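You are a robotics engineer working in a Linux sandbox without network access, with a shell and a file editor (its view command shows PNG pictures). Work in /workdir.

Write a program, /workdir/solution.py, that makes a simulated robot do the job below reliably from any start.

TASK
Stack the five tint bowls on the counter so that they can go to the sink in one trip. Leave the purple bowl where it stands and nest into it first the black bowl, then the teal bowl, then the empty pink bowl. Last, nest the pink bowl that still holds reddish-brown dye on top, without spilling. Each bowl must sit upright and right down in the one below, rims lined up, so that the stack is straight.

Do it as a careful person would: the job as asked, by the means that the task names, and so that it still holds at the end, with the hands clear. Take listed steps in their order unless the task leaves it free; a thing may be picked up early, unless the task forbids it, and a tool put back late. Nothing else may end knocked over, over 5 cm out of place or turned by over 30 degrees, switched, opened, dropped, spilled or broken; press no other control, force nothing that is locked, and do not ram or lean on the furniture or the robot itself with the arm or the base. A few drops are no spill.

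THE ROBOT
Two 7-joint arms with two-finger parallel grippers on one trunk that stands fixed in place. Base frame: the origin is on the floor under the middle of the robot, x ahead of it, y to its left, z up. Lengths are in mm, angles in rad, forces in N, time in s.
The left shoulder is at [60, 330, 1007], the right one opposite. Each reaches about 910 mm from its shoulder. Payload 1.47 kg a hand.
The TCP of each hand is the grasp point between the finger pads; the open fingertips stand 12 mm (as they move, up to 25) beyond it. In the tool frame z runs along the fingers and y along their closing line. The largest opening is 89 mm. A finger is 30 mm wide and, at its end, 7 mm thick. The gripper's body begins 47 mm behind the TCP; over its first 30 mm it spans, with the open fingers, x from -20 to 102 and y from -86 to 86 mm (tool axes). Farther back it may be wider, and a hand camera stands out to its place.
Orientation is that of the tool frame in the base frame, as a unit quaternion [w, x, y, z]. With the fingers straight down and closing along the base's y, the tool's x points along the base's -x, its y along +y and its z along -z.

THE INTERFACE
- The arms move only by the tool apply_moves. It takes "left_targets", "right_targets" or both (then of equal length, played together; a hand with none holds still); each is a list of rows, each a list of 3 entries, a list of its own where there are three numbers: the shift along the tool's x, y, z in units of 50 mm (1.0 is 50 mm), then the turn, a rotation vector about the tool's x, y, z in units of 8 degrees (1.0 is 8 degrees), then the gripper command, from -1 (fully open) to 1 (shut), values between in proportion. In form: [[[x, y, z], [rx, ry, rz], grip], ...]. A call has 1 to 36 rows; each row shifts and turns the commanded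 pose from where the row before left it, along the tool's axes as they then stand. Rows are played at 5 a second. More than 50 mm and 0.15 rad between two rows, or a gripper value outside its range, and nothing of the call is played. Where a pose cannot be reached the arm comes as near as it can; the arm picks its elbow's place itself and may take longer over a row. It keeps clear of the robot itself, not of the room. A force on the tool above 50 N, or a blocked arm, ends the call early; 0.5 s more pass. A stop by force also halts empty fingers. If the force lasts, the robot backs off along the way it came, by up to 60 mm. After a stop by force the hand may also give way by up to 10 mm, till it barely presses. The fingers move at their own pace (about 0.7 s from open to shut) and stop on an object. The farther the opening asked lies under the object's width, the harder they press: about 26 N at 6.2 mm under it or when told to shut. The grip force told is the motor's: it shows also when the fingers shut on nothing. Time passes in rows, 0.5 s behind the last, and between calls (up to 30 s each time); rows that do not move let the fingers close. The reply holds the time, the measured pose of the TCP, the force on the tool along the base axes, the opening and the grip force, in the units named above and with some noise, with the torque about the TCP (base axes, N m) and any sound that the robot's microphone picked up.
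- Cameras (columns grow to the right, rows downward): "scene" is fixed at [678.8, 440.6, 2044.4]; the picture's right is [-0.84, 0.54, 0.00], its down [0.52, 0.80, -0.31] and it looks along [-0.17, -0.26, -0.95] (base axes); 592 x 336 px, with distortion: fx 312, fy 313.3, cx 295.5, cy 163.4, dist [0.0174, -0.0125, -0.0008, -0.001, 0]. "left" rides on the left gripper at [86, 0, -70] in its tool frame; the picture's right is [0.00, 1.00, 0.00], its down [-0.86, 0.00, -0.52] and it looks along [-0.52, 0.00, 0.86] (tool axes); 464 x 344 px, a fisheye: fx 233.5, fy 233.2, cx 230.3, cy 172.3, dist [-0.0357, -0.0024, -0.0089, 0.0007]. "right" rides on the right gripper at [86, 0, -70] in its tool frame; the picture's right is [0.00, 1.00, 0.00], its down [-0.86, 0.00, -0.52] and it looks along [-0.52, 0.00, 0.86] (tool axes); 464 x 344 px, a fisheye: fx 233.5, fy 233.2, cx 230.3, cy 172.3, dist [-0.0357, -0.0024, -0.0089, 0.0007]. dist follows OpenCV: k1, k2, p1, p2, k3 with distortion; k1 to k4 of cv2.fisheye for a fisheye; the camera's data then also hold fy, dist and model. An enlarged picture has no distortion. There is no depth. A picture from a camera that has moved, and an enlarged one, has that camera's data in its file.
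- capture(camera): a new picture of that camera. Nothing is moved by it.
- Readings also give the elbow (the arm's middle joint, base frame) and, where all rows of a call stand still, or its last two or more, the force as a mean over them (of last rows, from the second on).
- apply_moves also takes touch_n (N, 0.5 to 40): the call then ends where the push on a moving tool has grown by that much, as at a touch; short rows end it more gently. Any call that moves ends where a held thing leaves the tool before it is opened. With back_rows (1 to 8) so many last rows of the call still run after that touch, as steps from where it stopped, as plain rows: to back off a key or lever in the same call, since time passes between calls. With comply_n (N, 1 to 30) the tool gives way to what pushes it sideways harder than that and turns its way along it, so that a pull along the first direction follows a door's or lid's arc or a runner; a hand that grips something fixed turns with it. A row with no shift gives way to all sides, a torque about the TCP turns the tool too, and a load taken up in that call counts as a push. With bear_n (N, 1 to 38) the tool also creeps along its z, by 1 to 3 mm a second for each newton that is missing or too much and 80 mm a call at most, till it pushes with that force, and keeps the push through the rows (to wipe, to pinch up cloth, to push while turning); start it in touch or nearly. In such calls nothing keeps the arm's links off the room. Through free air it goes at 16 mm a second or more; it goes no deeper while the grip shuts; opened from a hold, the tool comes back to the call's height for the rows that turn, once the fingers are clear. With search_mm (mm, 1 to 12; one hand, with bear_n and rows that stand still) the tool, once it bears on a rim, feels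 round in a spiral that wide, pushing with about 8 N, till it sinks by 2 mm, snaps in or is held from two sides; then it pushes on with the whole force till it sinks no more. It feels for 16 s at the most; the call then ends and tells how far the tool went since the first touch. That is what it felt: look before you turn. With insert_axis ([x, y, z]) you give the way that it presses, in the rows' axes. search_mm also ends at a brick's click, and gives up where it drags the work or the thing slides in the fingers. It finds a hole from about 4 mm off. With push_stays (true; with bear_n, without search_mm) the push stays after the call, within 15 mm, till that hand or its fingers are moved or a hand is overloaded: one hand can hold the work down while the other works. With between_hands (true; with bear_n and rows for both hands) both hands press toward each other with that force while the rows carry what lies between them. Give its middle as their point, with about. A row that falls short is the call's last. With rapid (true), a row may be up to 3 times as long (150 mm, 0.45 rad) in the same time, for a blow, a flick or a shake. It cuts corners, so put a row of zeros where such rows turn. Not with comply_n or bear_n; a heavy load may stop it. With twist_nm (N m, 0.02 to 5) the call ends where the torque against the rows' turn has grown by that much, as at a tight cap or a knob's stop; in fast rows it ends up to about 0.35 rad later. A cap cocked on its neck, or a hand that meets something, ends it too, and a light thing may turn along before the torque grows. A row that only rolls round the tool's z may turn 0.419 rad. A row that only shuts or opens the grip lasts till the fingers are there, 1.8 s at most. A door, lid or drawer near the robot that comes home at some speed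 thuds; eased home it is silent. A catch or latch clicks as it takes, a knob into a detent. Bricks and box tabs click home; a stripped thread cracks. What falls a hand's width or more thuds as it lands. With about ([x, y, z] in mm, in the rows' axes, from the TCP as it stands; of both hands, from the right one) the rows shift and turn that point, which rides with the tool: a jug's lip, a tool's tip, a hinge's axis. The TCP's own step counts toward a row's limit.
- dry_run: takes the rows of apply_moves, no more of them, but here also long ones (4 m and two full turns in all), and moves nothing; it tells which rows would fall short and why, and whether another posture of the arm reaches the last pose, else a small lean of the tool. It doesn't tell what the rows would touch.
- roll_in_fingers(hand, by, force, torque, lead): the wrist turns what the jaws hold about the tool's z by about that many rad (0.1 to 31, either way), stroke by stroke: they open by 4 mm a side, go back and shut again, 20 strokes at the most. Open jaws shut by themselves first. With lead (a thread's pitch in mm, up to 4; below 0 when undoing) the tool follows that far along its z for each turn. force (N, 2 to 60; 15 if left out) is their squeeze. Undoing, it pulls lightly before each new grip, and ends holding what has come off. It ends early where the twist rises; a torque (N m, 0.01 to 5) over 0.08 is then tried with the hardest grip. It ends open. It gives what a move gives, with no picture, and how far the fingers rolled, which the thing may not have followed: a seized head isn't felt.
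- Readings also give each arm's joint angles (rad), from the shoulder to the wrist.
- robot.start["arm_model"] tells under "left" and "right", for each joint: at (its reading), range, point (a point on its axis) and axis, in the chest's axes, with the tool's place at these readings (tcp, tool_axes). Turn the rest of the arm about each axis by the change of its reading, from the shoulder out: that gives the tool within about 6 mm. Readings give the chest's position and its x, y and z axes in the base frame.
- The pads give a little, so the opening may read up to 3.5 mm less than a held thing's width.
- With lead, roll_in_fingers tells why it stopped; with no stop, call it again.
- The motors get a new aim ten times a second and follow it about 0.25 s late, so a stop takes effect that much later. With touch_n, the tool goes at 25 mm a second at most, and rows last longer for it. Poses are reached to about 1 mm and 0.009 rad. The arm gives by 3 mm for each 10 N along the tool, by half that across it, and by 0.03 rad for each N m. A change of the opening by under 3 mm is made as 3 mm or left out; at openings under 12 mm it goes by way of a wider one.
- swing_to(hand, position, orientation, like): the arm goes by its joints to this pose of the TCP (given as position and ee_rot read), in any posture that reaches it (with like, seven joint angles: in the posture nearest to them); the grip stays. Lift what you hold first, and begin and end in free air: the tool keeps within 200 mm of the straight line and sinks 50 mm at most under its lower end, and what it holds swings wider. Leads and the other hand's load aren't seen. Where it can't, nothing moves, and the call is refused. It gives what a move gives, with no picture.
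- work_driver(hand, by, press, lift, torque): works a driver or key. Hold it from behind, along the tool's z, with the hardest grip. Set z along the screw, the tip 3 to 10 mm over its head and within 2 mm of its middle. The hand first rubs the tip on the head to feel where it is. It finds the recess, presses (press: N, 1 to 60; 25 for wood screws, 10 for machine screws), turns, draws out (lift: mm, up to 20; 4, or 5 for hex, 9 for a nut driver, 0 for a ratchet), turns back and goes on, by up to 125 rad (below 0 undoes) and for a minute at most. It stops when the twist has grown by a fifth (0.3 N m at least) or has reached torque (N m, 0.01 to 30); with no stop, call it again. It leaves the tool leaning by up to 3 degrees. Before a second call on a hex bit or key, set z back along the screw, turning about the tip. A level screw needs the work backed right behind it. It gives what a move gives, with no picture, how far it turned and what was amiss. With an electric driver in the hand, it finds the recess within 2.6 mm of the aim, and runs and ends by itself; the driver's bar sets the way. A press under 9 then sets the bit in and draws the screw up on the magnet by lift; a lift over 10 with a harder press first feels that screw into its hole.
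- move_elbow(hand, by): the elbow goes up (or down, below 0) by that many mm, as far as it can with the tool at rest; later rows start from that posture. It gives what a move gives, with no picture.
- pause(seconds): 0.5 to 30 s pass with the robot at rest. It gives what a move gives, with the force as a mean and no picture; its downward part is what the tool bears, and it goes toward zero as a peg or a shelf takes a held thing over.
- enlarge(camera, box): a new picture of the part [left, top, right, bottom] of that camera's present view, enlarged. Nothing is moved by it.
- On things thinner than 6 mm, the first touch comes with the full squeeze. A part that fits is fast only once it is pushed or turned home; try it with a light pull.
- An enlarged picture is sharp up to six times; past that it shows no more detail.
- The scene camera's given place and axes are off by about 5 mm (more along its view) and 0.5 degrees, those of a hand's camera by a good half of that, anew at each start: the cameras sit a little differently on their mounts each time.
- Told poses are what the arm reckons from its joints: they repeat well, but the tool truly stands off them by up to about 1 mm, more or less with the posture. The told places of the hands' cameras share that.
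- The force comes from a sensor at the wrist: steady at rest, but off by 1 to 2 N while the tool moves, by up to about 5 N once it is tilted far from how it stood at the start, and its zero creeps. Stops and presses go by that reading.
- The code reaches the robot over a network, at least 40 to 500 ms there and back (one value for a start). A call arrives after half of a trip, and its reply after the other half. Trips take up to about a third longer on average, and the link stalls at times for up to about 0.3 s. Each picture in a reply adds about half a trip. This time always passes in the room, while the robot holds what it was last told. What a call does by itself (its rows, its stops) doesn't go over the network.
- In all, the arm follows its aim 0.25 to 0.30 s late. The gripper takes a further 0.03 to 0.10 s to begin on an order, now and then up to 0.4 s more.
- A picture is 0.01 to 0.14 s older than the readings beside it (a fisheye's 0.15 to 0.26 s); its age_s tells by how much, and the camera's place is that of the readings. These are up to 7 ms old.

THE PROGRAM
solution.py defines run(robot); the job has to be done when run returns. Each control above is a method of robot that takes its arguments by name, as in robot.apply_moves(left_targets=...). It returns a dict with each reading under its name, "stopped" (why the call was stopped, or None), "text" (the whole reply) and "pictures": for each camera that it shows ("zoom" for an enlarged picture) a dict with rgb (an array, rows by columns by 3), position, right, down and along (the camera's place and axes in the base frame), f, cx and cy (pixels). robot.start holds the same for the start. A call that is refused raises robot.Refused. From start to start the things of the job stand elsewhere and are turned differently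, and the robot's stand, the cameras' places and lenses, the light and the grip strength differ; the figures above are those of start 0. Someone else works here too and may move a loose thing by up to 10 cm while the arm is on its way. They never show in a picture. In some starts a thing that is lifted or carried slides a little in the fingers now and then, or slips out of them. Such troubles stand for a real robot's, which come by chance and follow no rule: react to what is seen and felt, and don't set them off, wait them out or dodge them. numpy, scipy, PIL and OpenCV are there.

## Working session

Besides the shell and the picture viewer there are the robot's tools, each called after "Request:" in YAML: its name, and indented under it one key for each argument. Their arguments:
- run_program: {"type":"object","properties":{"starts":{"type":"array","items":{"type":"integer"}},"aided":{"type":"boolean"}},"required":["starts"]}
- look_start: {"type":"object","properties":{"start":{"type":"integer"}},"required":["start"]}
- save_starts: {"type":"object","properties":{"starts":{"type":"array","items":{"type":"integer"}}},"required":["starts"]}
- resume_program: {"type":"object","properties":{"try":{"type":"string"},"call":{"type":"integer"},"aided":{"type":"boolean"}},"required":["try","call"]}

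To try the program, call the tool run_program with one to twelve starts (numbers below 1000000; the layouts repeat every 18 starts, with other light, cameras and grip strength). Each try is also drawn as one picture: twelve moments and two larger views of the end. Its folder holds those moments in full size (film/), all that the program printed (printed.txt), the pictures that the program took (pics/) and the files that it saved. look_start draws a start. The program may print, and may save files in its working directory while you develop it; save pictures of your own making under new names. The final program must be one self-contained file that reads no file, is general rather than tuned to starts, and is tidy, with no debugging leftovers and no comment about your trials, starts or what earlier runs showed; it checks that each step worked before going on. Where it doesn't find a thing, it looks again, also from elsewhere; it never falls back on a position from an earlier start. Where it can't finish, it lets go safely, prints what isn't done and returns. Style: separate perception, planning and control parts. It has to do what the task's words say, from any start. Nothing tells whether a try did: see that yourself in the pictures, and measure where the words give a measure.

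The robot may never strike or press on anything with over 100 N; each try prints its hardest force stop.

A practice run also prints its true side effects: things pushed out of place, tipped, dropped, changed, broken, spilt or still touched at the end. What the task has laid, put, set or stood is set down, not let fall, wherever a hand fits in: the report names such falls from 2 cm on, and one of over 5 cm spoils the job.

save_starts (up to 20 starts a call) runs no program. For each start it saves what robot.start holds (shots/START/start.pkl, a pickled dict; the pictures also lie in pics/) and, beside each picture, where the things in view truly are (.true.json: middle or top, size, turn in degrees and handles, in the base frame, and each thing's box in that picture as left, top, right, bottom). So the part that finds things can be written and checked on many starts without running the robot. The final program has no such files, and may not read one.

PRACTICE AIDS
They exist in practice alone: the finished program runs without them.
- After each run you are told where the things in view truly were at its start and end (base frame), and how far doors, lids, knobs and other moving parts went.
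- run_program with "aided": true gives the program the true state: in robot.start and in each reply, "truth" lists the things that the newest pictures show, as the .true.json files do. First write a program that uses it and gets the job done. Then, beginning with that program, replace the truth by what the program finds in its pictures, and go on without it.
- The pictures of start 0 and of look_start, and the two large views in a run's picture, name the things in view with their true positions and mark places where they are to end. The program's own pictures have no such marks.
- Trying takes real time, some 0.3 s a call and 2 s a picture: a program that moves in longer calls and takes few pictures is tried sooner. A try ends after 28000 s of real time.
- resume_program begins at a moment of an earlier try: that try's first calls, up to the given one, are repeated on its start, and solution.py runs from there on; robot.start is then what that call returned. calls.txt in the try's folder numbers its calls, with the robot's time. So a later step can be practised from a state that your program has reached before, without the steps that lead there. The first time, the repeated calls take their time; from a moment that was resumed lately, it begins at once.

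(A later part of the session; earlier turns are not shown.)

```bash
cd /workdir; cat dev/p0_geometry.py; cat dev/p1_vision.py
```

```text
"""Nest four tint bowls into the purple one.

Each bowl is carried by its handle.  A bowl whose handle is out of reach is first
taken by its wall and turned on the spot.  Lengths are in mm, angles in rad.
"""
from contextlib import suppress
from dataclasses import dataclass
from functools import cache
from itertools import chain, product, takewhile

import cv2
import numpy as np
from scipy.optimize import least_squares
from scipy.spatial.transform import Rotation

# ======================================================================
# Geometry
# ======================================================================

UP = np.array([0.0, 0.0, 1.0])
ORIGIN = np.zeros(3)
DEG = np.pi / 180

# A bowl's frame: origin in the middle of its foot, x along the handle, z up its axis.
RIM_RADIUS = 67.5
FOOT_RADIUS = 43.0
FOOT_EDGE = 2.5
HEIGHT = 60.2
WALL_SLOPE = 20 * DEG
HANDLE_END = 103.0
HANDLE_WIDTH = 24.0
HANDLE_TOP = 57.0
NEST_STEP = 13.5
# The wall has ten facets: a bowl sits deepest with its facets on those of the one below.
FACET = 36 * DEG

FINGERTIP = 25.0
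FULL_GAP = 88.8


def wrap(angle):
    return (angle + np.pi) % (2 * np.pi) - np.pi


def unit(angle):
    return np.array([np.cos(angle), np.sin(angle), 0.0])


def bearing(vector):
    return np.arctan2(vector[1], vector[0])


def rotation(vector):
    return Rotation.from_rotvec(vector).as_matrix()


def rotation_vector(matrix):
    return Rotation.from_matrix(matrix).as_rotvec()


def flat_distance(a, b):
    return float(np.hypot(a[0] - b[0], a[1] - b[1]))


class Pose:
    """A frame: its origin p, and its axes as the columns of R."""

    def __init__(self, p, R):
        self.p = np.array(p, float)
        self.R = np.array(R, float)

    @staticmethod
    def upright(p, heading):
        return Pose(p, rotation(heading * UP))

    def __matmul__(self, other):
        return Pose(self.apply(other.p), self.R @ other.R)

    def inverse(self):
        return Pose(-self.R.T @ self.p, self.R.T)

    def apply(self, points):
        return np.asarray(points, float) @ self.R.T + self.p

    def shifted(self, by):
        return Pose(self.p + by, self.R)

    def raised(self, by):
        return self.shifted(by * UP)

    def backed(self, by):
        return self.shifted(-by * self.R[:, 2])

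    def toward(self, other, share):
        turn = rotation_vector(self.R.T @ other.R)
        return Pose(self.p + share * (other.p - self.p), self.R @ rotation(share * turn))

    def distance(self, other):
        return float(np.linalg.norm(other.p - self.p))

    def angle(self, other):
        return float(np.linalg.norm(rotation_vector(self.R.T @ other.R)))

    def nudged(self, change, pivot):
        """Shifted by change[:3] and turned by change[3:] about the pivot, all in its own axes."""
        R = rotation(change[3:])
        return self @ Pose(change[:3] + pivot - R @ pivot, R)

    @property
    def heading(self):
        return bearing(self.R[:, 0])

    @property
    def tilt(self):
        return float(np.arccos(np.clip(self.R[2, 2], -1, 1)))


def tool_axes(heading, lean):
    """Fingers down, camera side toward the heading, fingertips leaning that way too."""
    return rotation(heading * UP) @ np.diag([1.0, -1.0, -1.0]) @ rotation([0, lean, 0])



def ring(radius, height, count=48):
    angles = np.arange(count) * 2 * np.pi / count
    return np.column_stack([radius * np.cos(angles), radius * np.sin(angles), np.full(count, height)])


def block(xs, ys, zs):
    """Points on a box, close enough to follow a fisheye's bent lines."""
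    return np.array([(x, y, z) for x in np.linspace(*xs, 3) for y in np.linspace(*ys, 3)
                     for z in np.linspace(*zs, 3)])


def hand_points(gap):
    """Points on the outside of the hand, in the tool frame."""
    half = gap / 2
    points = [(x, s * y, z) for x in (-15, 0, 15) for s in (-1, 1)
              for y, z in ((half, FINGERTIP), (half + 8, FINGERTIP), (half + 14, 0), (half + 32, -25))]
    points += [(x, y, -47) for x in (-20, 20) for y in np.linspace(-half - 42, half + 42, 5)]
    points += [(x, y, -47) for x in (60, 102) for y in (-35, 0, 35)]
    return np.vstack([points] + [ring(55.0, z, 8) for z in (-77.0, -120.0, -170.0)])


BODY = np.vstack([ring(RIM_RADIUS, HEIGHT), ring(FOOT_RADIUS, 0.0)])
HANDLE = block((RIM_RADIUS, HANDLE_END), (-HANDLE_WIDTH / 2, HANDLE_WIDTH / 2), (HANDLE_TOP - 8, HANDLE_TOP))


# ======================================================================
# Perception
# ======================================================================

# The bowls from the bottom of the stack up, with their colours.
COLOURS = {"purple": "purple", "black": "black", "teal": "teal", "pink": "pink", "dye": "pink"}
# Hue in degrees, and the saturation from which a pixel counts as that colour.
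TINTS = {"purple": (268, 0.20), "teal": (178, 0.24), "pink": (338, 0.25)}
# Against a light counter a dark colour ends so many pixels inside the true outline.
EDGE_INSET = {"purple": 0.9, "black": 0.5, "teal": 0.3, "pink": 0.05}
DYE_LEVEL = 20.0
DYE_HUE_SHIFT = 14.0

USUAL_COUNTER = 900.0
WORK_MIDDLE = np.array([680.0, 0.0])
WORK_SPAN = np.array([250.0, 650.0])

# How far each kind of pose may be off its guess: three shifts, three turns.
MOUNT_SPREAD = {"scene": (5, 5, 8) + (0.5 * DEG,) * 3, "hand": (2.5, 2.5, 3) + (0.3 * DEG,) * 3}
ROUGH = (20, 20, 10, 0, 0, 0)
STANDING = (20, 20, 1.5, 0, 0, 0)
LEANING = (20, 20, 20, 15 * DEG, 15 * DEG, 0)
PIVOTING = (0.1, 0.3, 0.1, 0.3 * DEG, 10 * DEG, 0)
SLIDING = (5, 1, 5, 1 * DEG, 10 * DEG, 0)


def own_hand_blocks(gap):
    """The parts of a hand that its own camera sees, in the tool frame."""
    half = gap / 2
    tip = FINGERTIP - 13 * (gap / FULL_GAP) ** 3
    blocks = [block((-20, 40), (-50, 50), (-70, -47))]
    for s in (-1, 1):
        blocks.append(block((-16, 16), (s * (half - 1), s * (half + 11)), (-25, tip)))
        blocks.append(block((-18, 18), (s * (half - 3), s * (half + 24)), (-50, -16)))
        blocks.append(block((-20, 20), (s * half, s * (half + 42)), (-60, -34)))
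    return blocks


class View:
    """A picture with its camera, and the part of it that the robot leaves clear."""

    def __init__(self, name, picture, mount, blocks):
        self.name = name
        self.picture = picture
        self.told = Pose(picture["position"], np.column_stack([picture[k] for k in ("right", "down", "along")]))
        self.camera = self.told @ mount
        rgb = cv2.GaussianBlur(np.asarray(picture["rgb"], np.float32) / 255, (0, 0), 0.6)
        self.hsv = cv2.cvtColor(rgb, cv2.COLOR_RGB2HSV)
        self.maps = {}
        self.clear = np.zeros(rgb.shape[:2], np.float32)
        self.clear[2:-2, 2:-2] = 1
        if picture.get("model") == "fisheye":
            rows, columns = np.indices(self.clear.shape)
            self.clear[np.hypot(columns - picture["cx"], rows - picture["cy"]) > 0.97 * picture["f"]] = 0
        self.clear = self.without(blocks)

    def project(self, points, camera=None):
        x, y, z = np.moveaxis((camera or self.camera).inverse().apply(points), -1, 0)
        k = self.picture["dist"]
        if self.picture.get("model") == "fisheye":
            r = np.hypot(x, y) + 1e-9
            angle = np.minimum(np.arctan2(r, z), 1.3)
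            scale = angle * np.polyval([k[3], k[2], k[1], k[0], 1], angle ** 2) / r
            u, v = x * scale, y * scale
        else:
            z = np.maximum(z, 0.4 * np.hypot(x, y) + 1e-6)
            u, v = x / z, y / z
            r2 = np.minimum(u * u + v * v, 2.0)
            scale = np.polyval([k[4], k[1], k[0], 1], r2)
            u, v = (u * scale + 2 * k[2] * u * v + k[3] * (r2 + 2 * u * u),
                    v * scale + 2 * k[3] * u * v + k[2] * (r2 + 2 * v * v))
        return np.stack([u * self.picture["f"] + self.picture["cx"], v * self.picture["fy"] + self.picture["cy"]], -1)

    def without(self, blocks):
        """The clear part of the picture, less what these convex blocks of points cover."""
        mask = self.clear.copy()
        for points in blocks:
            if (self.camera.inverse().apply(points)[:, 2] > 0).all():
                hull = cv2.convexHull(np.round(self.project(points)).astype(np.int32))
                cv2.fillConvexPoly(mask, hull, 0)
                cv2.polylines(mask, [hull], True, 0, 3)
        return mask

    def likeness(self, colour):
        """For each pixel, from 0 to 1, how well it fits that colour."""
        if colour not in self.maps:
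            hue, saturation, value = np.moveaxis(self.hsv, -1, 0)
            if colour == "black":
                grey = (saturation < 0.3) & (value > 0.3) & (self.clear > 0)
                light = np.median(value[grey]) if grey.any() else 0.6
                fit = np.clip((0.72 - value / light) / 0.36, 0, 1)
                fit *= np.clip((0.12 - saturation * value) / 0.05, 0, 1)
            else:
                aim, least = TINTS[colour]
                off = abs((hue - aim + 180) % 360 - 180)
                fit = np.clip(0.5 + (saturation - least) / 0.24, 0, 1)
                fit *= np.clip((36 - off) / 16, 0, 1) * np.clip((value - 0.06) / 0.08, 0, 1)
            self.maps[colour] = fit.astype(np.float32)
        return self.maps[colour]

    def distance(self, bowl):
        return float(np.linalg.norm(bowl.apply(0.7 * HEIGHT * UP) - self.camera.p))

    def pixel_size(self, bowl):
        return self.distance(bowl) / self.picture["f"]


def sample(image, pixels):
    """The image's values at these pixels; zero outside it."""
    flat = np.asarray(pixels, np.float32).reshape(-1, 2)
    padded = np.pad(flat, ((0, -len(flat) % 1024), (0, 0))).reshape(-1, 1024, 2)
    values = cv2.remap(image, padded, None, cv2.INTER_LINEAR)
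    return values.ravel()[:len(flat)].reshape(np.shape(pixels)[:-1])


@dataclass
class Shape:
    """What shows of a bowl: all of it, only its "rim", or only its "base" under other bowls."""
    colour: str
    shows: str = "all"
    height: float = 0.0

    def outline(self, eye):
        """The outline as seen from the eye: rows of point, tangent and a point on the coloured side."""
        lift = self.height * UP
        rim, foot = ring(RIM_RADIUS, HEIGHT, 72) + lift, ring(FOOT_RADIUS, FOOT_EDGE, 72) + lift
        around = np.cross(UP, ring(1.0, 0.0, 72))
        slope = 0.0 if self.shows == "rim" else WALL_SLOPE
        near = ((eye - rim) * ring(np.cos(slope), -np.sin(slope), 72)).sum(axis=1) > 0
        rows = []
        if self.shows != "base":
            rows += [(rim[k], around[k], HEIGHT * UP + lift) for k in np.nonzero(~near)[0]]
        if self.shows != "rim":
            rows += [(foot[k], around[k], FOOT_EDGE * UP + lift) for k in np.nonzero(near)[0][::2]]
            for k in np.nonzero(near != np.roll(near, 1))[0]:
                rise = rim[k] - foot[k]
                for point in foot[k] + np.linspace(0.2, 0.85, 8)[:, None] * rise:
                    rows.append((point, rise / HEIGHT, point * UP))
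        return np.array(rows).reshape(-1, 3, 3)


@dataclass
class Edges:
    """Where points of a bowl's outline were found in a view."""
    view: View
    points: np.ndarray
    pixels: np.ndarray
    normals: np.ndarray
    size: float
    sought: int

    def misses(self, bowl, camera=None):
        """How far the outline of a bowl in this pose lies from them, in units of their accuracy."""
        shift = self.view.project(bowl.apply(self.points), camera) - self.pixels
        return (shift * self.normals).sum(axis=1) * self.size / max(0.8, 0.45 * self.size)


def trace(view, shape, bowl, clear, reach):
    """Look across the shape's outline, up to reach mm either way, for the edge of its colour."""
    rows = shape.outline(bowl.inverse().apply(view.camera.p))
    if not len(rows):
        return None
    size = view.pixel_size(bowl)
    pixels = view.project(bowl.apply(rows[:, 0]))
    along = view.project(bowl.apply(rows[:, 0] + rows[:, 1])) - pixels
    normals = along[:, ::-1] * [1, -1] / (np.linalg.norm(along, axis=1, keepdims=True) + 1e-9)
    normals *= np.sign(((pixels - view.project(bowl.apply(rows[:, 2]))) * normals).sum(axis=1, keepdims=True))
    step = max(0.5, 0.6 / size)
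    width, count = 5, max(4, int(reach / size / step))
    offsets = (np.arange(-count - width, count + width) + 0.5) * step
    across = pixels[:, None] + offsets[:, None] * normals[:, None]
    sums = np.pad(np.cumsum(sample(view.likeness(shape.colour), across), axis=1), ((0, 0), (1, 0)))
    drop = (2 * sums[:, width:-width] - sums[:, :-2 * width] - sums[:, 2 * width:]) / width
    best = np.argmax(drop - 0.15 * np.linspace(-1, 1, 2 * count + 1) ** 2, axis=1).clip(1, 2 * count - 1)
    before, peak, after = (drop[np.arange(len(rows)), best + k] for k in (-1, 0, 1))
    fine = np.clip((after - before) / (2 * np.maximum(2 * peak - before - after, 1e-3)), -1, 1)
    found = pixels + ((best - count + fine) * step + EDGE_INSET[shape.colour])[:, None] * normals
    sought = np.all([sample(clear, pixels + side * width * step * normals) > 0.99 for side in (-1, 0, 1)], axis=0)
    good = sought & (peak > 0.3) & (sample(clear, found) > 0.99)
    return Edges(view, rows[good, 0], found[good], normals[good], size, int(sought.sum()))


def soften(misses, scale):
    """Misses whose squares grow only slowly beyond the scale, so that stray edges count little."""
    return np.sign(misses) * scale * np.sqrt(np.log1p((misses / scale) ** 2))


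@dataclass
class Fit:
    """A pose, with the count of outline points that bear it out and their share of those in view."""
    pose: Pose
    edges: list
    count: int
    share: float

    @property
    def good(self):
        return self.share > 0.5 and self.count >= 20


def fit_bowl(view, shapes, guess, spread, hidden=(), reaches=(14, 6, 3), pivot=HEIGHT * UP):
    """Lay the shapes' outlines on their edges; hidden lists blocks of points that stand in the way."""
    free = np.diag(np.array(spread, float))[:, np.array(spread) > 0]
    clear = view.without(hidden)
    change, bowl = np.zeros(free.shape[1]), guess
    for reach in reaches:
        edges = [found for shape in shapes if (found := trace(view, shape, bowl, clear, reach))]
        if sum(len(e.points) for e in edges) < 8:
            return Fit(guess, [], 0, 0.0)

        def misses(x):
            pose = guess.nudged(free @ x, pivot)
            return np.concatenate([soften(e.misses(pose), reach / 3) for e in edges] + [x])

        change = least_squares(misses, change, method="lm", max_nfev=200).x
        bowl = guess.nudged(free @ change, pivot)
    count = sum(int((abs(e.misses(bowl)) < 2.0).sum()) for e in edges)
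    return Fit(bowl, edges, count, count / sum(e.sought for e in edges))


def fit_handle(sights, colour, bowl, within=np.pi):
    """The bowl turned so that its handle lies where the sights show it, or None if they show none.

    A sight is a view with the blocks that stand in its way.
    """
    turns = np.arange(-within, within, 2 * DEG)
    radii = np.linspace(RIM_RADIUS + 5, HANDLE_END - 6, 6)
    strips = [np.array([(r, y, HANDLE_TOP - 3) for r in radii for y in ys])
              for ys in ((-7, 0, 7), (-24, -19), (19, 24))]
    coloured, seen = np.zeros((2, 3, len(turns)))
    for view, hidden in sights:
        clear = view.without([bowl.apply(BODY), *hidden]) / max(1.0, view.pixel_size(bowl))
        for k, strip in enumerate(strips):
            pixels = view.project(bowl.apply(np.einsum("tij,pj->tpi", rotation(turns[:, None] * UP), strip)))
            weight = sample(clear, pixels)
            coloured[k] += (sample(view.likeness(colour), pixels) * weight).mean(axis=1)
            seen[k] += weight.mean(axis=1)
    score = np.array([1, -0.5, -0.5]) @ (coloured / np.maximum(seen, 0.4 * seen.max() + 1e-6))
    if score.max() < 0.45:
        return None
    near = abs(wrap(turns - turns[score.argmax()])) < 12 * DEG
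    weight = np.maximum(score - 0.6 * score.max(), 0) * near
    return bowl @ Pose.upright(ORIGIN, bearing([weight @ np.cos(turns), weight @ np.sin(turns)]))


def search(view, colour, height, around, span):
    """Places where an upright bowl of this colour may stand with its foot at that height, the best first."""
    cell = 4.0
    xs, ys = (around[k] + np.arange(-span[k] - 90, span[k] + 91, cell) for k in (0, 1))
    plane = np.stack([*np.meshgrid(xs, ys, indexing="ij"), np.full((len(xs), len(ys)), height + HEIGHT)], -1)
    pixels = view.project(plane)
    clear = sample(view.clear, pixels)
    colours = sample(view.likeness(colour), pixels) * clear
    radius = cell * np.hypot(*np.meshgrid(*[np.arange(-22, 23)] * 2))

    def mean(inner, outer):
        kernel = ((radius > inner) & (radius < outer)).astype(np.float32)
        seen = np.maximum(cv2.filter2D(clear, -1, kernel, borderType=cv2.BORDER_CONSTANT), 0.5 * kernel.sum())
        return cv2.filter2D(colours, -1, kernel, borderType=cv2.BORDER_CONSTANT) / seen

    score = mean(RIM_RADIUS - 20, RIM_RADIUS - 2) - mean(RIM_RADIUS + 2, RIM_RADIUS + 18)
    peaks = np.argwhere((score == cv2.dilate(score, np.ones((15, 15), np.uint8))) & (score > 0.25))
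    places = [(xs[i], ys[j]) for i, j in sorted(peaks, key=lambda at: -score[tuple(at)])]
    return [place for place in places if (abs(np.subtract(place, around[:2])) <= span).all()][:5]


def floor_hue_shift(view, bowl):
    """By how many degrees of hue a bowl's floor is browner than its wall; None if the view doesn't show both."""
    eye = bowl.inverse().apply(view.camera.p)
    hues = []
    for points in (np.vstack([ring(r, DYE_LEVEL, 16) for r in (10, 22, 34)]), ring(RIM_RADIUS - 9, HEIGHT - 12)):
        at_rim = points + (eye - points) * (HEIGHT - points[0, 2]) / (eye[2] - points[0, 2])
        pixels = view.project(bowl.apply(points))
        shown = (np.hypot(at_rim[:, 0], at_rim[:, 1]) < RIM_RADIUS - 6) & (sample(view.clear, pixels) > 0.99)
        if shown.sum() < 10:
            return None
        columns, rows = np.round(pixels[shown]).astype(int).T
        hues.append(np.median((view.hsv[rows, columns, 0] + 180) % 360))
    return float(hues[0] - hues[1])


def adjust(sightings, bowls):
    """The camera mounts and the bowls' places, all on one counter, that agree best with the sightings.

    A sighting is a bowl's name with its edges in one view.
    """
    cameras = sorted({edges.view.name for _, edges in sightings})
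    spreads = np.array([MOUNT_SPREAD.get(camera, MOUNT_SPREAD["hand"]) for camera in cameras])

    def unpack(x):
        changes = x[:spreads.size].reshape(-1, 6) * spreads
        mounts = {camera: Pose(change[:3], rotation(change[3:])) for camera, change in zip(cameras, changes)}
        shifts = 50 * x[spreads.size:-1].reshape(-1, 2)
        return mounts, {name: bowl.shifted([*shift, 50 * x[-1]]) for (name, bowl), shift in zip(bowls.items(), shifts)}

    def misses(x, scale):
        mounts, poses = unpack(x)
        return np.concatenate([0.5 * soften(e.misses(poses[name], e.view.told @ mounts[e.view.name]), scale)
                               for name, e in sightings] + [x])

    x = np.zeros(spreads.size + 2 * len(bowls) + 1)
    for scale in (6.0, 1.2):
        x = least_squares(misses, x, args=(scale,), max_nfev=12).x
    return unpack(x)


class Scene:
    """What is known of the bowls, kept up to date from pictures."""

    def __init__(self, robot, arms):
        self.robot = robot
        self.arms = arms
        self.mounts = dict.fromkeys(("scene", *arms), Pose.upright(ORIGIN, 0))
        self.counter = USUAL_COUNTER
        self.bowls = {}
        self.stack = ["purple"]
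        self.unsure = set()

    @property
    def top(self):
        return self.bowls[self.stack[-1]]

    def stacked(self):
        return [self.bowls[name] for name in self.stack]

    def loose(self, but):
        return [bowl for name, bowl in self.bowls.items() if name != but and name not in self.stack]

    def view(self, camera, picture=None):
        blocks = []
        for arm in self.arms.values():
            if arm.side == camera:
                blocks += [arm.pose.apply(points) for points in own_hand_blocks(arm.gap)]
            else:
                hand = arm.pose.apply(hand_points(arm.gap))
                blocks += [hand[:-16], hand[-24:]]
        picture = picture or self.robot.capture(camera=camera)["pictures"][camera]
        return View(camera, picture, self.mounts[camera], blocks)

    def group(self, name):
        """The bowls that move as one with this one, from the lowest up."""
        return self.stack if name in self.stack else [name]

    def shapes(self, name):
        if len(self.group(name)) == 1:
            return [Shape(COLOURS[name])]
        return [Shape("purple", "base"), Shape(COLOURS[self.stack[-1]], "rim", self.top.p[2] - self.counter)]

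    def in_the_way(self, name, view):
        """Blocks of points for the other bowls that stand before this one or share its colour."""
        group = self.group(name)
        near = view.distance(self.bowls[name])
        return [bowl.apply(part) for other, bowl in self.bowls.items() for part in (BODY, HANDLE)
                if other not in group and (view.distance(bowl) < near or COLOURS[other] == COLOURS[group[-1]])]

    def vacant(self, place, name):
        return all(flat_distance(place, bowl.p) > RIM_RADIUS for other, bowl in self.bowls.items()
                   if other not in self.group(name) and COLOURS[other] == COLOURS[self.group(name)[-1]])

    def seek(self, name, view, around, span, spread, hidden=()):
        """The best fit for a bowl, or for the stack, standing on the counter somewhere around a place."""
        shapes = self.shapes(name)
        R = self.bowls[name].R if name in self.bowls else np.eye(3)
        fits = [fit_bowl(view, shapes, Pose([*place, self.counter], R), spread, hidden)
                for place in search(view, shapes[-1].colour, self.counter + shapes[-1].height, around, span)
                if self.vacant(place, name)]
        return max((fit for fit in fits if fit.good and fit.share > 0.6), key=lambda fit: fit.count, default=None)

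    def discover(self, view):
        """Enter the bowls not yet known that the view shows; True once all are known."""
        for name in COLOURS:
            if name not in self.bowls and (fit := self.seek(name, view, WORK_MIDDLE, WORK_SPAN, ROUGH)):
                self.bowls[name] = Pose.upright([*fit.pose.p[:2], self.counter], 0)
        return len(self.bowls) == len(COLOURS)

    def calibrate(self, views):
        """From views all round, find the camera mounts, the counter's height and the bowls' exact places."""
        sightings = []
        for view in views:
            for name, bowl in self.bowls.items():
                fit = self.seek(name, view, bowl.p, (120, 120), ROUGH, self.in_the_way(name, view))
                if fit and (view.name == "scene" or view.distance(bowl) < 520):
                    if view.name != "scene" and flat_distance(fit.pose.p, bowl.p) > 35:
                        sightings = [(other, edges) for other, edges in sightings if other != name]
                        self.bowls[name] = Pose.upright([*fit.pose.p[:2], self.counter], 0)
                    sightings.append((name, fit.edges[0]))
        if any(sum(edges.view.name == side for _, edges in sightings) < 4 for side in self.arms):
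            return False
        mounts, self.bowls = adjust(sightings, self.bowls)
        self.mounts.update(mounts)
        self.counter = self.top.p[2]
        for view in views:
            view.camera = view.told @ self.mounts[view.name]
        for name, bowl in self.bowls.items():
            seen_in = [edges.view for other, edges in sightings if other == name]
            turned = fit_handle([(view, self.in_the_way(name, view)) for view in seen_in], COLOURS[name], bowl)
            self.bowls[name] = turned or bowl
            if turned is None:
                self.unsure.add(name)
        return True

    def tell_dye(self, views):
        """Name the two pink bowls by what they hold; False if the views don't tell them apart."""
        holds = {}
        for name in ("pink", "dye"):
            shifts = [shift for view in views if (shift := floor_hue_shift(view, self.bowls[name])) is not None]
            holds[name] = np.median(shifts) > DYE_HUE_SHIFT if shifts else None
        if None in holds.values() or holds["pink"] == holds["dye"]:
            return False
        if holds["pink"]:
            self.bowls["pink"], self.bowls["dye"] = self.bowls["dye"], self.bowls["pink"]
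            self.unsure = {{"pink": "dye", "dye": "pink"}.get(name, name) for name in self.unsure}
        return True

    def follow(self, name, view, span=130):
        """Bring a bowl on the counter, or the stack, up to date; False if the view doesn't show it."""
        group = self.group(name)
        old = self.bowls[group[0]]
        hidden = self.in_the_way(name, view)
        handles = [self.bowls[member].apply(HANDLE) for member in group]
        fit = fit_bowl(view, self.shapes(name), old, STANDING, hidden + handles)
        if not fit.good:
            fit = self.seek(group[0], view, old.p, (span, span), STANDING, hidden)
            if fit is None:
                return False
        size = view.pixel_size(old)
        shift = flat_distance(fit.pose.p, old.p)
        if shift > 4 + 3 * size:
            self.unsure.add(group[0])
        if (size < 1.0 and fit.count >= 40) or group[0] in self.unsure:
            self.move(group, Pose((fit.pose.p - old.p) * [1, 1, 0], np.eye(3)))
        if group[0] in self.unsure:
            top = self.bowls[group[-1]]
            if turned := fit_handle([(view, self.in_the_way(name, view))], COLOURS[group[-1]], top):
                self.move(group, turned @ top.inverse())
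                self.unsure.discard(group[0])
        return True

    def lose(self, name):
        """Forget what was known of a bowl, or of the stack, but for its rough place."""
        lowest = self.group(name)[0]
        bowl = self.bowls[lowest]
        self.bowls[lowest] = Pose.upright([*bowl.p[:2], self.counter], bowl.heading)
        self.unsure.add(lowest)

    def enter_stack(self, name, heading):
        """Note a bowl as seated; the stack stands where that bowl was seen."""
        place = self.bowls[name].p
        self.move(self.stack, Pose((place - self.top.p) * [1, 1, 0], np.eye(3)))
        self.bowls[name] = Pose.upright(self.top.p + NEST_STEP * UP, heading)
        self.stack.append(name)

    def move(self, group, motion):
        for name in group:
            self.bowls[name] = motion @ self.bowls[name]

    def update(self, view, but=None):
        """Follow all that stands on the counter near enough to be seen well."""
        for name, bowl in self.bowls.items():
            on_counter = abs(bowl.p[2] - self.counter) < 1
            if name != but and on_counter and (view.name == "scene" or view.distance(bowl) < 600):
                self.follow(name, view)

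    def aim_at_handle(self, name, view):
        """Refine the direction of a bowl's handle from close by; False if it isn't where it was thought to be."""
        turned = fit_handle([(view, self.in_the_way(name, view))], COLOURS[name], self.bowls[name], 30 * DEG)
        self.bowls[name] = turned or self.bowls[name]
        return turned is not None

    def find_in_stack(self, name, view):
        """Look for a bowl that lies in the stack's top one, straight or not; False if none does."""
        shapes = [Shape(COLOURS[name], "rim")]
        heading = self.bowls[name].heading
        guesses = [Pose.upright(self.top.p + steps * NEST_STEP * UP, heading) for steps in (1, 2, 3)]
        fits = [fit_bowl(view, shapes, guess, LEANING, reaches=(25, 12, 6, 3)) for guess in guesses]
        fit = max(fits, key=lambda fit: fit.count)
        if not fit.good or fit.pose.p[2] < self.top.p[2] + NEST_STEP / 2:
            return False
        self.bowls[name] = fit.pose
        self.aim_at_handle(name, view)
        self.unsure.discard(name)
        return True

    def measure_grasped(self, name, view, tool):
        """The bowl between the shut fingers, as it still stands; None if it isn't there."""
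        bowl = self.bowls[name]
        guess = bowl @ Pose.upright(ORIGIN, bearing(-bowl.R.T @ tool.R[:, 0]))
        fit = fit_bowl(view, [Shape(COLOURS[name], "rim")], guess, (8, 8, 3, 0, 0, 0))
        return fit.pose if fit.good else None

    def measure_carried(self, name, view, tool, grip):
        """The carried bowl, which may have slid in the fingers since the grip was measured; None if unseen."""
        guess = tool @ grip.inverse()
        shapes = [Shape(COLOURS[name], "rim")]
        loose = fit_bowl(view, shapes, guess, SLIDING, reaches=(25, 12, 6, 3), pivot=grip.p)
        if not loose.good:
            return None
        if np.linalg.norm(loose.pose.apply(grip.p) - tool.p) > 5:
            return loose.pose
        pivoted = loose.pose.shifted(tool.p - loose.pose.apply(grip.p))
        return fit_bowl(view, shapes, pivoted, PIVOTING, reaches=(6, 3), pivot=grip.p).pose
```

```bash
cd /workdir; cat dev/p2_planning.py dev/p3_arm.py
```

```text
# ======================================================================
# Planning
# ======================================================================

SHOULDERS = {"left": np.array([60.0, 330.0, 1007.0]), "right": np.array([60.0, -330.0, 1007.0])}
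WRIST_BEHIND_TCP = 247.0
WRIST_OFFSET = 76.0
WRIST_REACH = 640.0
WRIST_TURN = 165 * DEG

OPEN_FOR_HANDLE = 52.0
OPEN_TO_RELEASE = 38.0
OPEN_FOR_WALL = 32.0
APPROACH = 45.0
CARRY_HEIGHT = 22.0
TURN_HEIGHT = 5.0
CLEARANCE = 9.0
# A carried bowl may sag in the fingers by this much between two looks.
SAG = 8 * DEG


def handle_grip(lean):
    """The tool in a bowl's frame, with the pads on the two sides of the handle."""
    R = tool_axes(np.pi, lean)
    tips = np.array([RIM_RADIUS + 3.5 + 15 * np.cos(lean), 0.0, HANDLE_TOP - 14])
    return Pose(tips - FINGERTIP * R[:, 2], R)


def wall_grip(at, camera_side):
    """The tool in a bowl's frame, pinching the wall at that angle from the handle."""
    z = -(np.sin(WALL_SLOPE) * unit(at) + np.cos(WALL_SLOPE) * UP)
    x = camera_side * unit(at + np.pi / 2)
    rim = (RIM_RADIUS - 3.5) * unit(at) + HEIGHT * UP
    return Pose(rim + (26 - FINGERTIP) * z, np.column_stack([x, np.cross(z, x), z]))


def bowl_points():
    """Points on the outside of a bowl, in its frame."""
    rings = [ring(FOOT_RADIUS + s * (RIM_RADIUS - FOOT_RADIUS), s * HEIGHT, 20) for s in (0, 0.33, 0.67, 1)]
    return np.vstack([*rings, HANDLE, ORIGIN])


def overlap(points, bowls, margin):
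    """How far the points would have to rise to keep that margin from all these bowls."""
    rise = -np.inf
    for bowl in bowls:
        x, y, z = bowl.inverse().apply(points).T
        for near, top in (
                (np.hypot(x, y) < RIM_RADIUS + margin, HEIGHT),
                ((x > 0) & (x < HANDLE_END + margin) & (abs(y) < HANDLE_WIDTH / 2 + margin), HANDLE_TOP)):
            if near.any():
                rise = max(rise, top + margin - z[near].min())
    return rise


def wrist_turn(side, tool):
    return wrap(tool.heading - bearing(tool.p - SHOULDERS[side]))


def spare_reach(side, tool):
    """How much farther the arm could stretch in this pose; below zero it can't take it."""
    if abs(wrist_turn(side, tool)) > WRIST_TURN:
        return -100.0
    z = tool.R[:, 2]
    arm = tool.p - WRIST_BEHIND_TCP * z - SHOULDERS[side]
    across = arm - (arm @ z) * z
    return WRIST_REACH - np.linalg.norm(arm - WRIST_OFFSET * across / np.linalg.norm(across))


def facing(side, place):
    """The direction from a place to that arm's shoulder."""
    return bearing(SHOULDERS[side] - place)


def grip_is_free(side, tool, gap, obstacles):
    poses = (tool, tool.backed(APPROACH), tool.backed(APPROACH).raised(30))
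    return (all(spare_reach(side, pose) > 0 for pose in poses)
            and all(overlap(pose.apply(hand_points(gap)), obstacles, 4.0) <= 0 for pose in poses))


def over(bowl, top):
    """Whether the bowl is in or above the other."""
    return flat_distance(bowl.p, top.p) < FOOT_RADIUS


@dataclass
class Seat:
    pose: Pose
    cost: float


def plan_seat(side, grip, stack, others):
    """The next bowl's place in the stack, its handle where the fingers have room; None if there is none."""
    top = stack[-1]
    seats = []
    for heading in top.heading + FACET * np.arange(1, 10):
        offset = abs(wrap(heading - facing(side, top.p)))
        pose = Pose.upright(top.p + NEST_STEP * UP, heading)
        tool = pose @ grip
        spare = min(spare_reach(side, tool), spare_reach(side, tool.raised(HEIGHT + 20)))
        if offset < 80 * DEG and spare > 0 and grip_is_free(side, tool, OPEN_TO_RELEASE, others):
            crowded = sum(abs(wrap(heading - low.heading)) < FACET / 2 for low in stack[-2:-1])
            seats.append(Seat(pose, offset / DEG + 25 * crowded + max(0, 30 - spare)))
    return min(seats, key=lambda seat: seat.cost, default=None)


def carry_path(start, goal, grip, obstacles, counter):
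    """Poses of a bowl from start to above goal: low over the counter, and up where it must."""
    sagged = Pose.upright(ORIGIN, 0).nudged(np.array([0, 0, 0, 0, -SAG, 0]), grip.p)
    points = np.vstack([bowl_points(), sagged.apply(bowl_points()), grip.apply(hand_points(HANDLE_WIDTH))])
    turn = wrap(goal.heading - np.pi) - wrap(start.heading - np.pi)
    count = int(max(flat_distance(start.p, goal.p) / 8, abs(turn) / (4 * DEG))) + 2
    path = []
    for share in np.linspace(0, 1, count):
        place = start.p + share * (goal.p - start.p)
        pose = Pose.upright([*place[:2], counter + CARRY_HEIGHT], start.heading + share * turn)
        path.append(pose.raised(max(0, overlap(pose.apply(points), obstacles, CLEARANCE))))
    heights = np.array([pose.p[2] for pose in path])
    ramp = 12.0 * abs(np.arange(count)[:, None] - np.arange(count))
    return [pose.raised(z - pose.p[2]) for pose, z in zip(path, (heights - ramp).max(axis=1))]


@dataclass
class Pick:
    grip: Pose
    gap: float
    cost: float


def plan_pick(side, bowl, stack, others):
    """A grip on the handle with which that arm can both take and nest the bowl, or None."""
    if abs(wrap(bowl.heading - np.pi)) > 115 * DEG:
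        return None
    gap, obstacles = (OPEN_TO_RELEASE, others) if over(bowl, stack[-1]) else (OPEN_FOR_HANDLE, stack + others)
    picks = []
    for lean, cost in ((45, 0), (40, 8), (52, 14), (34, 40), (25, 80)):
        grip = handle_grip(lean * DEG)
        if grip_is_free(side, bowl @ grip, gap, obstacles) and (seat := plan_seat(side, grip, stack, others)):
            tight = max(0, 30 - spare_reach(side, (bowl @ grip).raised(60)))
            picks.append(Pick(grip, gap, cost + tight + 0.3 * seat.cost))
            if picks[-1].cost < 15:
                break
    return min(picks, key=lambda pick: pick.cost, default=None)


@dataclass
class Turn:
    grip: Pose
    gap: float
    angle: float
    cost: float


def plan_turn(side, bowl, stack, others):
    """A pinch of the wall and a turn on the spot that bring the handle toward the robot, or None."""
    step = 10 * DEG
    obstacles = stack + others
    front = round(wrap(facing(side, bowl.p) - bowl.heading) / step)

    def turned(count):
        return Pose.upright(bowl.p, bowl.heading + count * step)

    @cache
    def handle_clear(count):
        return overlap(turned(count).apply(HANDLE), obstacles, 1.0) <= 0

    @cache
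    def hand_clear(at, camera):
        return abs(at - front) <= 9 and grip_is_free(side, bowl @ wall_grip(at * step, camera), OPEN_FOR_WALL, obstacles)

    @cache
    def end_cost(count):
        pick = plan_pick(side, turned(count), stack, others)
        return 200 if pick is None else pick.cost

    def steps_left(count):
        """How far the handle has still to turn to the front, by a way that is clear."""
        ways = [range(count, end, 1 if end > count else -1) for end in (front - 36, front, front + 36)]
        return min((len(way) for way in ways if all(map(handle_clear, way))), default=abs(front - count) + 18)

    turns = []
    for first, camera, way in product(range(front - 9, front + 10), (-1, 1), (-1, 1)):
        if abs(wrap(first * step)) < 34 * DEG or not hand_clear(first, camera):
            continue
        count = way
        while hand_clear(first + count, camera) and handle_clear(count):
            swing = max(abs(first - front), abs(first + count - front))
            cost = end_cost(count) + 6 * steps_left(count) + 3 * swing + abs(count)
            turns.append(Turn(wall_grip(first * step, camera), OPEN_FOR_WALL, count * step, cost))
            count += way
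    return min(turns, key=lambda turn: turn.cost, default=None)


def view_pose(side, target, lean, roll, distance):
    """A tool pose within reach from which the hand's camera has the target in the clear part of its picture."""
    camera = np.array([86.0, 0.0, -70.0])
    sight = np.array([-np.sin(22 * DEG), 0.0, np.cos(22 * DEG)])
    for more in np.arange(0, 41, 5) * DEG:
        R = tool_axes(facing(side, target) + np.pi, lean + more) @ rotation(roll * UP)
        pose = Pose(target - R @ (camera + distance * sight), R)
        if spare_reach(side, pose) > 20:
            break
    return pose


def survey_poses(side, target):
    """Views of a place that differ enough to show how the camera sits on the hand."""
    outward = np.sign(SHOULDERS[side][1])
    return [view_pose(side, target, lean * DEG, outward * roll * DEG, distance)
            for lean, roll, distance in ((25, -60, 250), (42, 0, 190), (25, 60, 250))]


def lookouts(side, counter):
    """Poses from which that hand's camera overlooks its half of the counter."""
    outward = np.sign(SHOULDERS[side][1])
    return [view_pose(side, np.array([WORK_MIDDLE[0], outward * y, counter + HEIGHT]), 40 * DEG, 0, 340)
            for y in (150, 430)]


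def park_pose(side, stack_foot):
    """Out of the other arm's way, with the camera on the stack."""
    outward = np.sign(SHOULDERS[side][1])
    place = np.array([500.0, stack_foot[1] + outward * 360, stack_foot[2] + 190])
    return Pose(place, tool_axes(bearing(stack_foot - place) + outward * 15 * DEG, 70 * DEG))

# ======================================================================
# Control
# ======================================================================

ROW_TIME = 0.2
MAX_ROWS = 36


class Trouble(Exception):
    """A step didn't work; the scene has to be looked at afresh."""


class Arm:
    """One arm: plays paths of tool poses and keeps its latest readings."""

    def __init__(self, robot, side):
        self.robot = robot
        self.side = side
        self.command = -1.0
        self.read(robot.start)

    def read(self, reply):
        w, x, y, z = reply[self.side + "_ee_rot"]
        self.pose = Pose(reply[self.side + "_position"], Rotation.from_quat([x, y, z, w]).as_matrix())
        self.gap = reply[self.side + "_finger_gap"]
        self.last_joint = reply[self.side + "_joint angles"][6]
        self.stopped = reply.get("stopped")

    def play(self, poses, **options):
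        rows, last = [], self.pose
        for pose in poses:
            step = last.inverse() @ pose
            rows.append([(step.p / 50).tolist(), (rotation_vector(step.R) / (8 * DEG)).tolist(), self.command])
            last = pose
        try:
            self.read(self.robot.apply_moves(**{self.side + "_targets": rows}, **options))
        except self.robot.Refused as refusal:
            raise Trouble(f"the {self.side} arm refused a move: {refusal}") from refusal

    def follow(self, path, speed=160.0, rate=0.5):
        """Go along the path with a gentle start and stop."""
        path = [self.pose] + list(path)
        times = np.cumsum([0] + [max(a.distance(b) / speed, a.angle(b) / rate, 1e-6)
                                 for a, b in zip(path, path[1:])])
        rows = int(1.5 * times[-1] / ROW_TIME) + 2
        calls = -(-rows // (MAX_ROWS - 1))
        shares = np.linspace(0, 1, max(2, -(-rows // calls)) + 1)[1:]
        for call in range(calls):
            at = (call + shares ** 2 * (3 - 2 * shares)) * times[-1] / calls
            poses = []
            for index in np.interp(at, times, np.arange(len(path))):
                low = min(int(index), len(path) - 2)
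                poses.append(path[low].toward(path[low + 1], index - low))
            self.play(poses + poses[-1:])
            if self.stopped:
                raise Trouble(f"the {self.side} arm was stopped: {self.stopped}")
        if self.pose.distance(path[-1]) > 12 or self.pose.angle(path[-1]) > 5 * DEG:
            raise Trouble(f"the {self.side} arm fell short of its aim")

    def move(self, goal, speed=160.0):
        self.follow([goal], speed)

    def settle(self, goal):
        """Take out what is left of the error after a move."""
        if self.pose.distance(goal) > 0.8 or self.pose.angle(goal) > 0.25 * DEG:
            self.move(goal, 40.0)

    def travel(self, goal, safe_height):
        """Take the empty hand to a pose, no lower than the safe height on the way."""
        start = self.pose
        shoulder = SHOULDERS[self.side]
        wound = bearing(start.p - shoulder) + self.last_joint * (1 if self.side == "left" else -1)
        first = wound + wrap(start.heading - wound)
        last = bearing(goal.p - shoulder) + wrist_turn(self.side, goal)
        leans = [Pose(pose.p, rotation(-pose.heading * UP) @ pose.R) for pose in (start, goal)]
        path = []
        for share in np.linspace(0, 1, 25):
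            lean = leans[0].toward(leans[1], share)
            pose = Pose(lean.p, rotation((first + share * (last - first)) * UP) @ lean.R)
            path.append(pose.raised(max(0, safe_height - pose.p[2])))
        self.follow(path + [goal], 220.0)

    def order_gap(self, gap):
        """The fingers take this opening during the next move."""
        self.command = float(np.clip(1 - 2 * gap / FULL_GAP, -1, 1))

    def set_gap(self, gap):
        self.order_gap(gap)
        self.play([self.pose] * 3)

    def creep(self, goal, force, step=4.0):
        """Go slowly to the goal; True if a touch of that force ended the move."""
        count = int(np.clip(max(self.pose.distance(goal) / step, self.pose.angle(goal) / DEG), 2, MAX_ROWS))
        self.play([self.pose.toward(goal, share) for share in np.linspace(0, 1, count + 1)[1:]], touch_n=force)
        return self.stopped is not None
```

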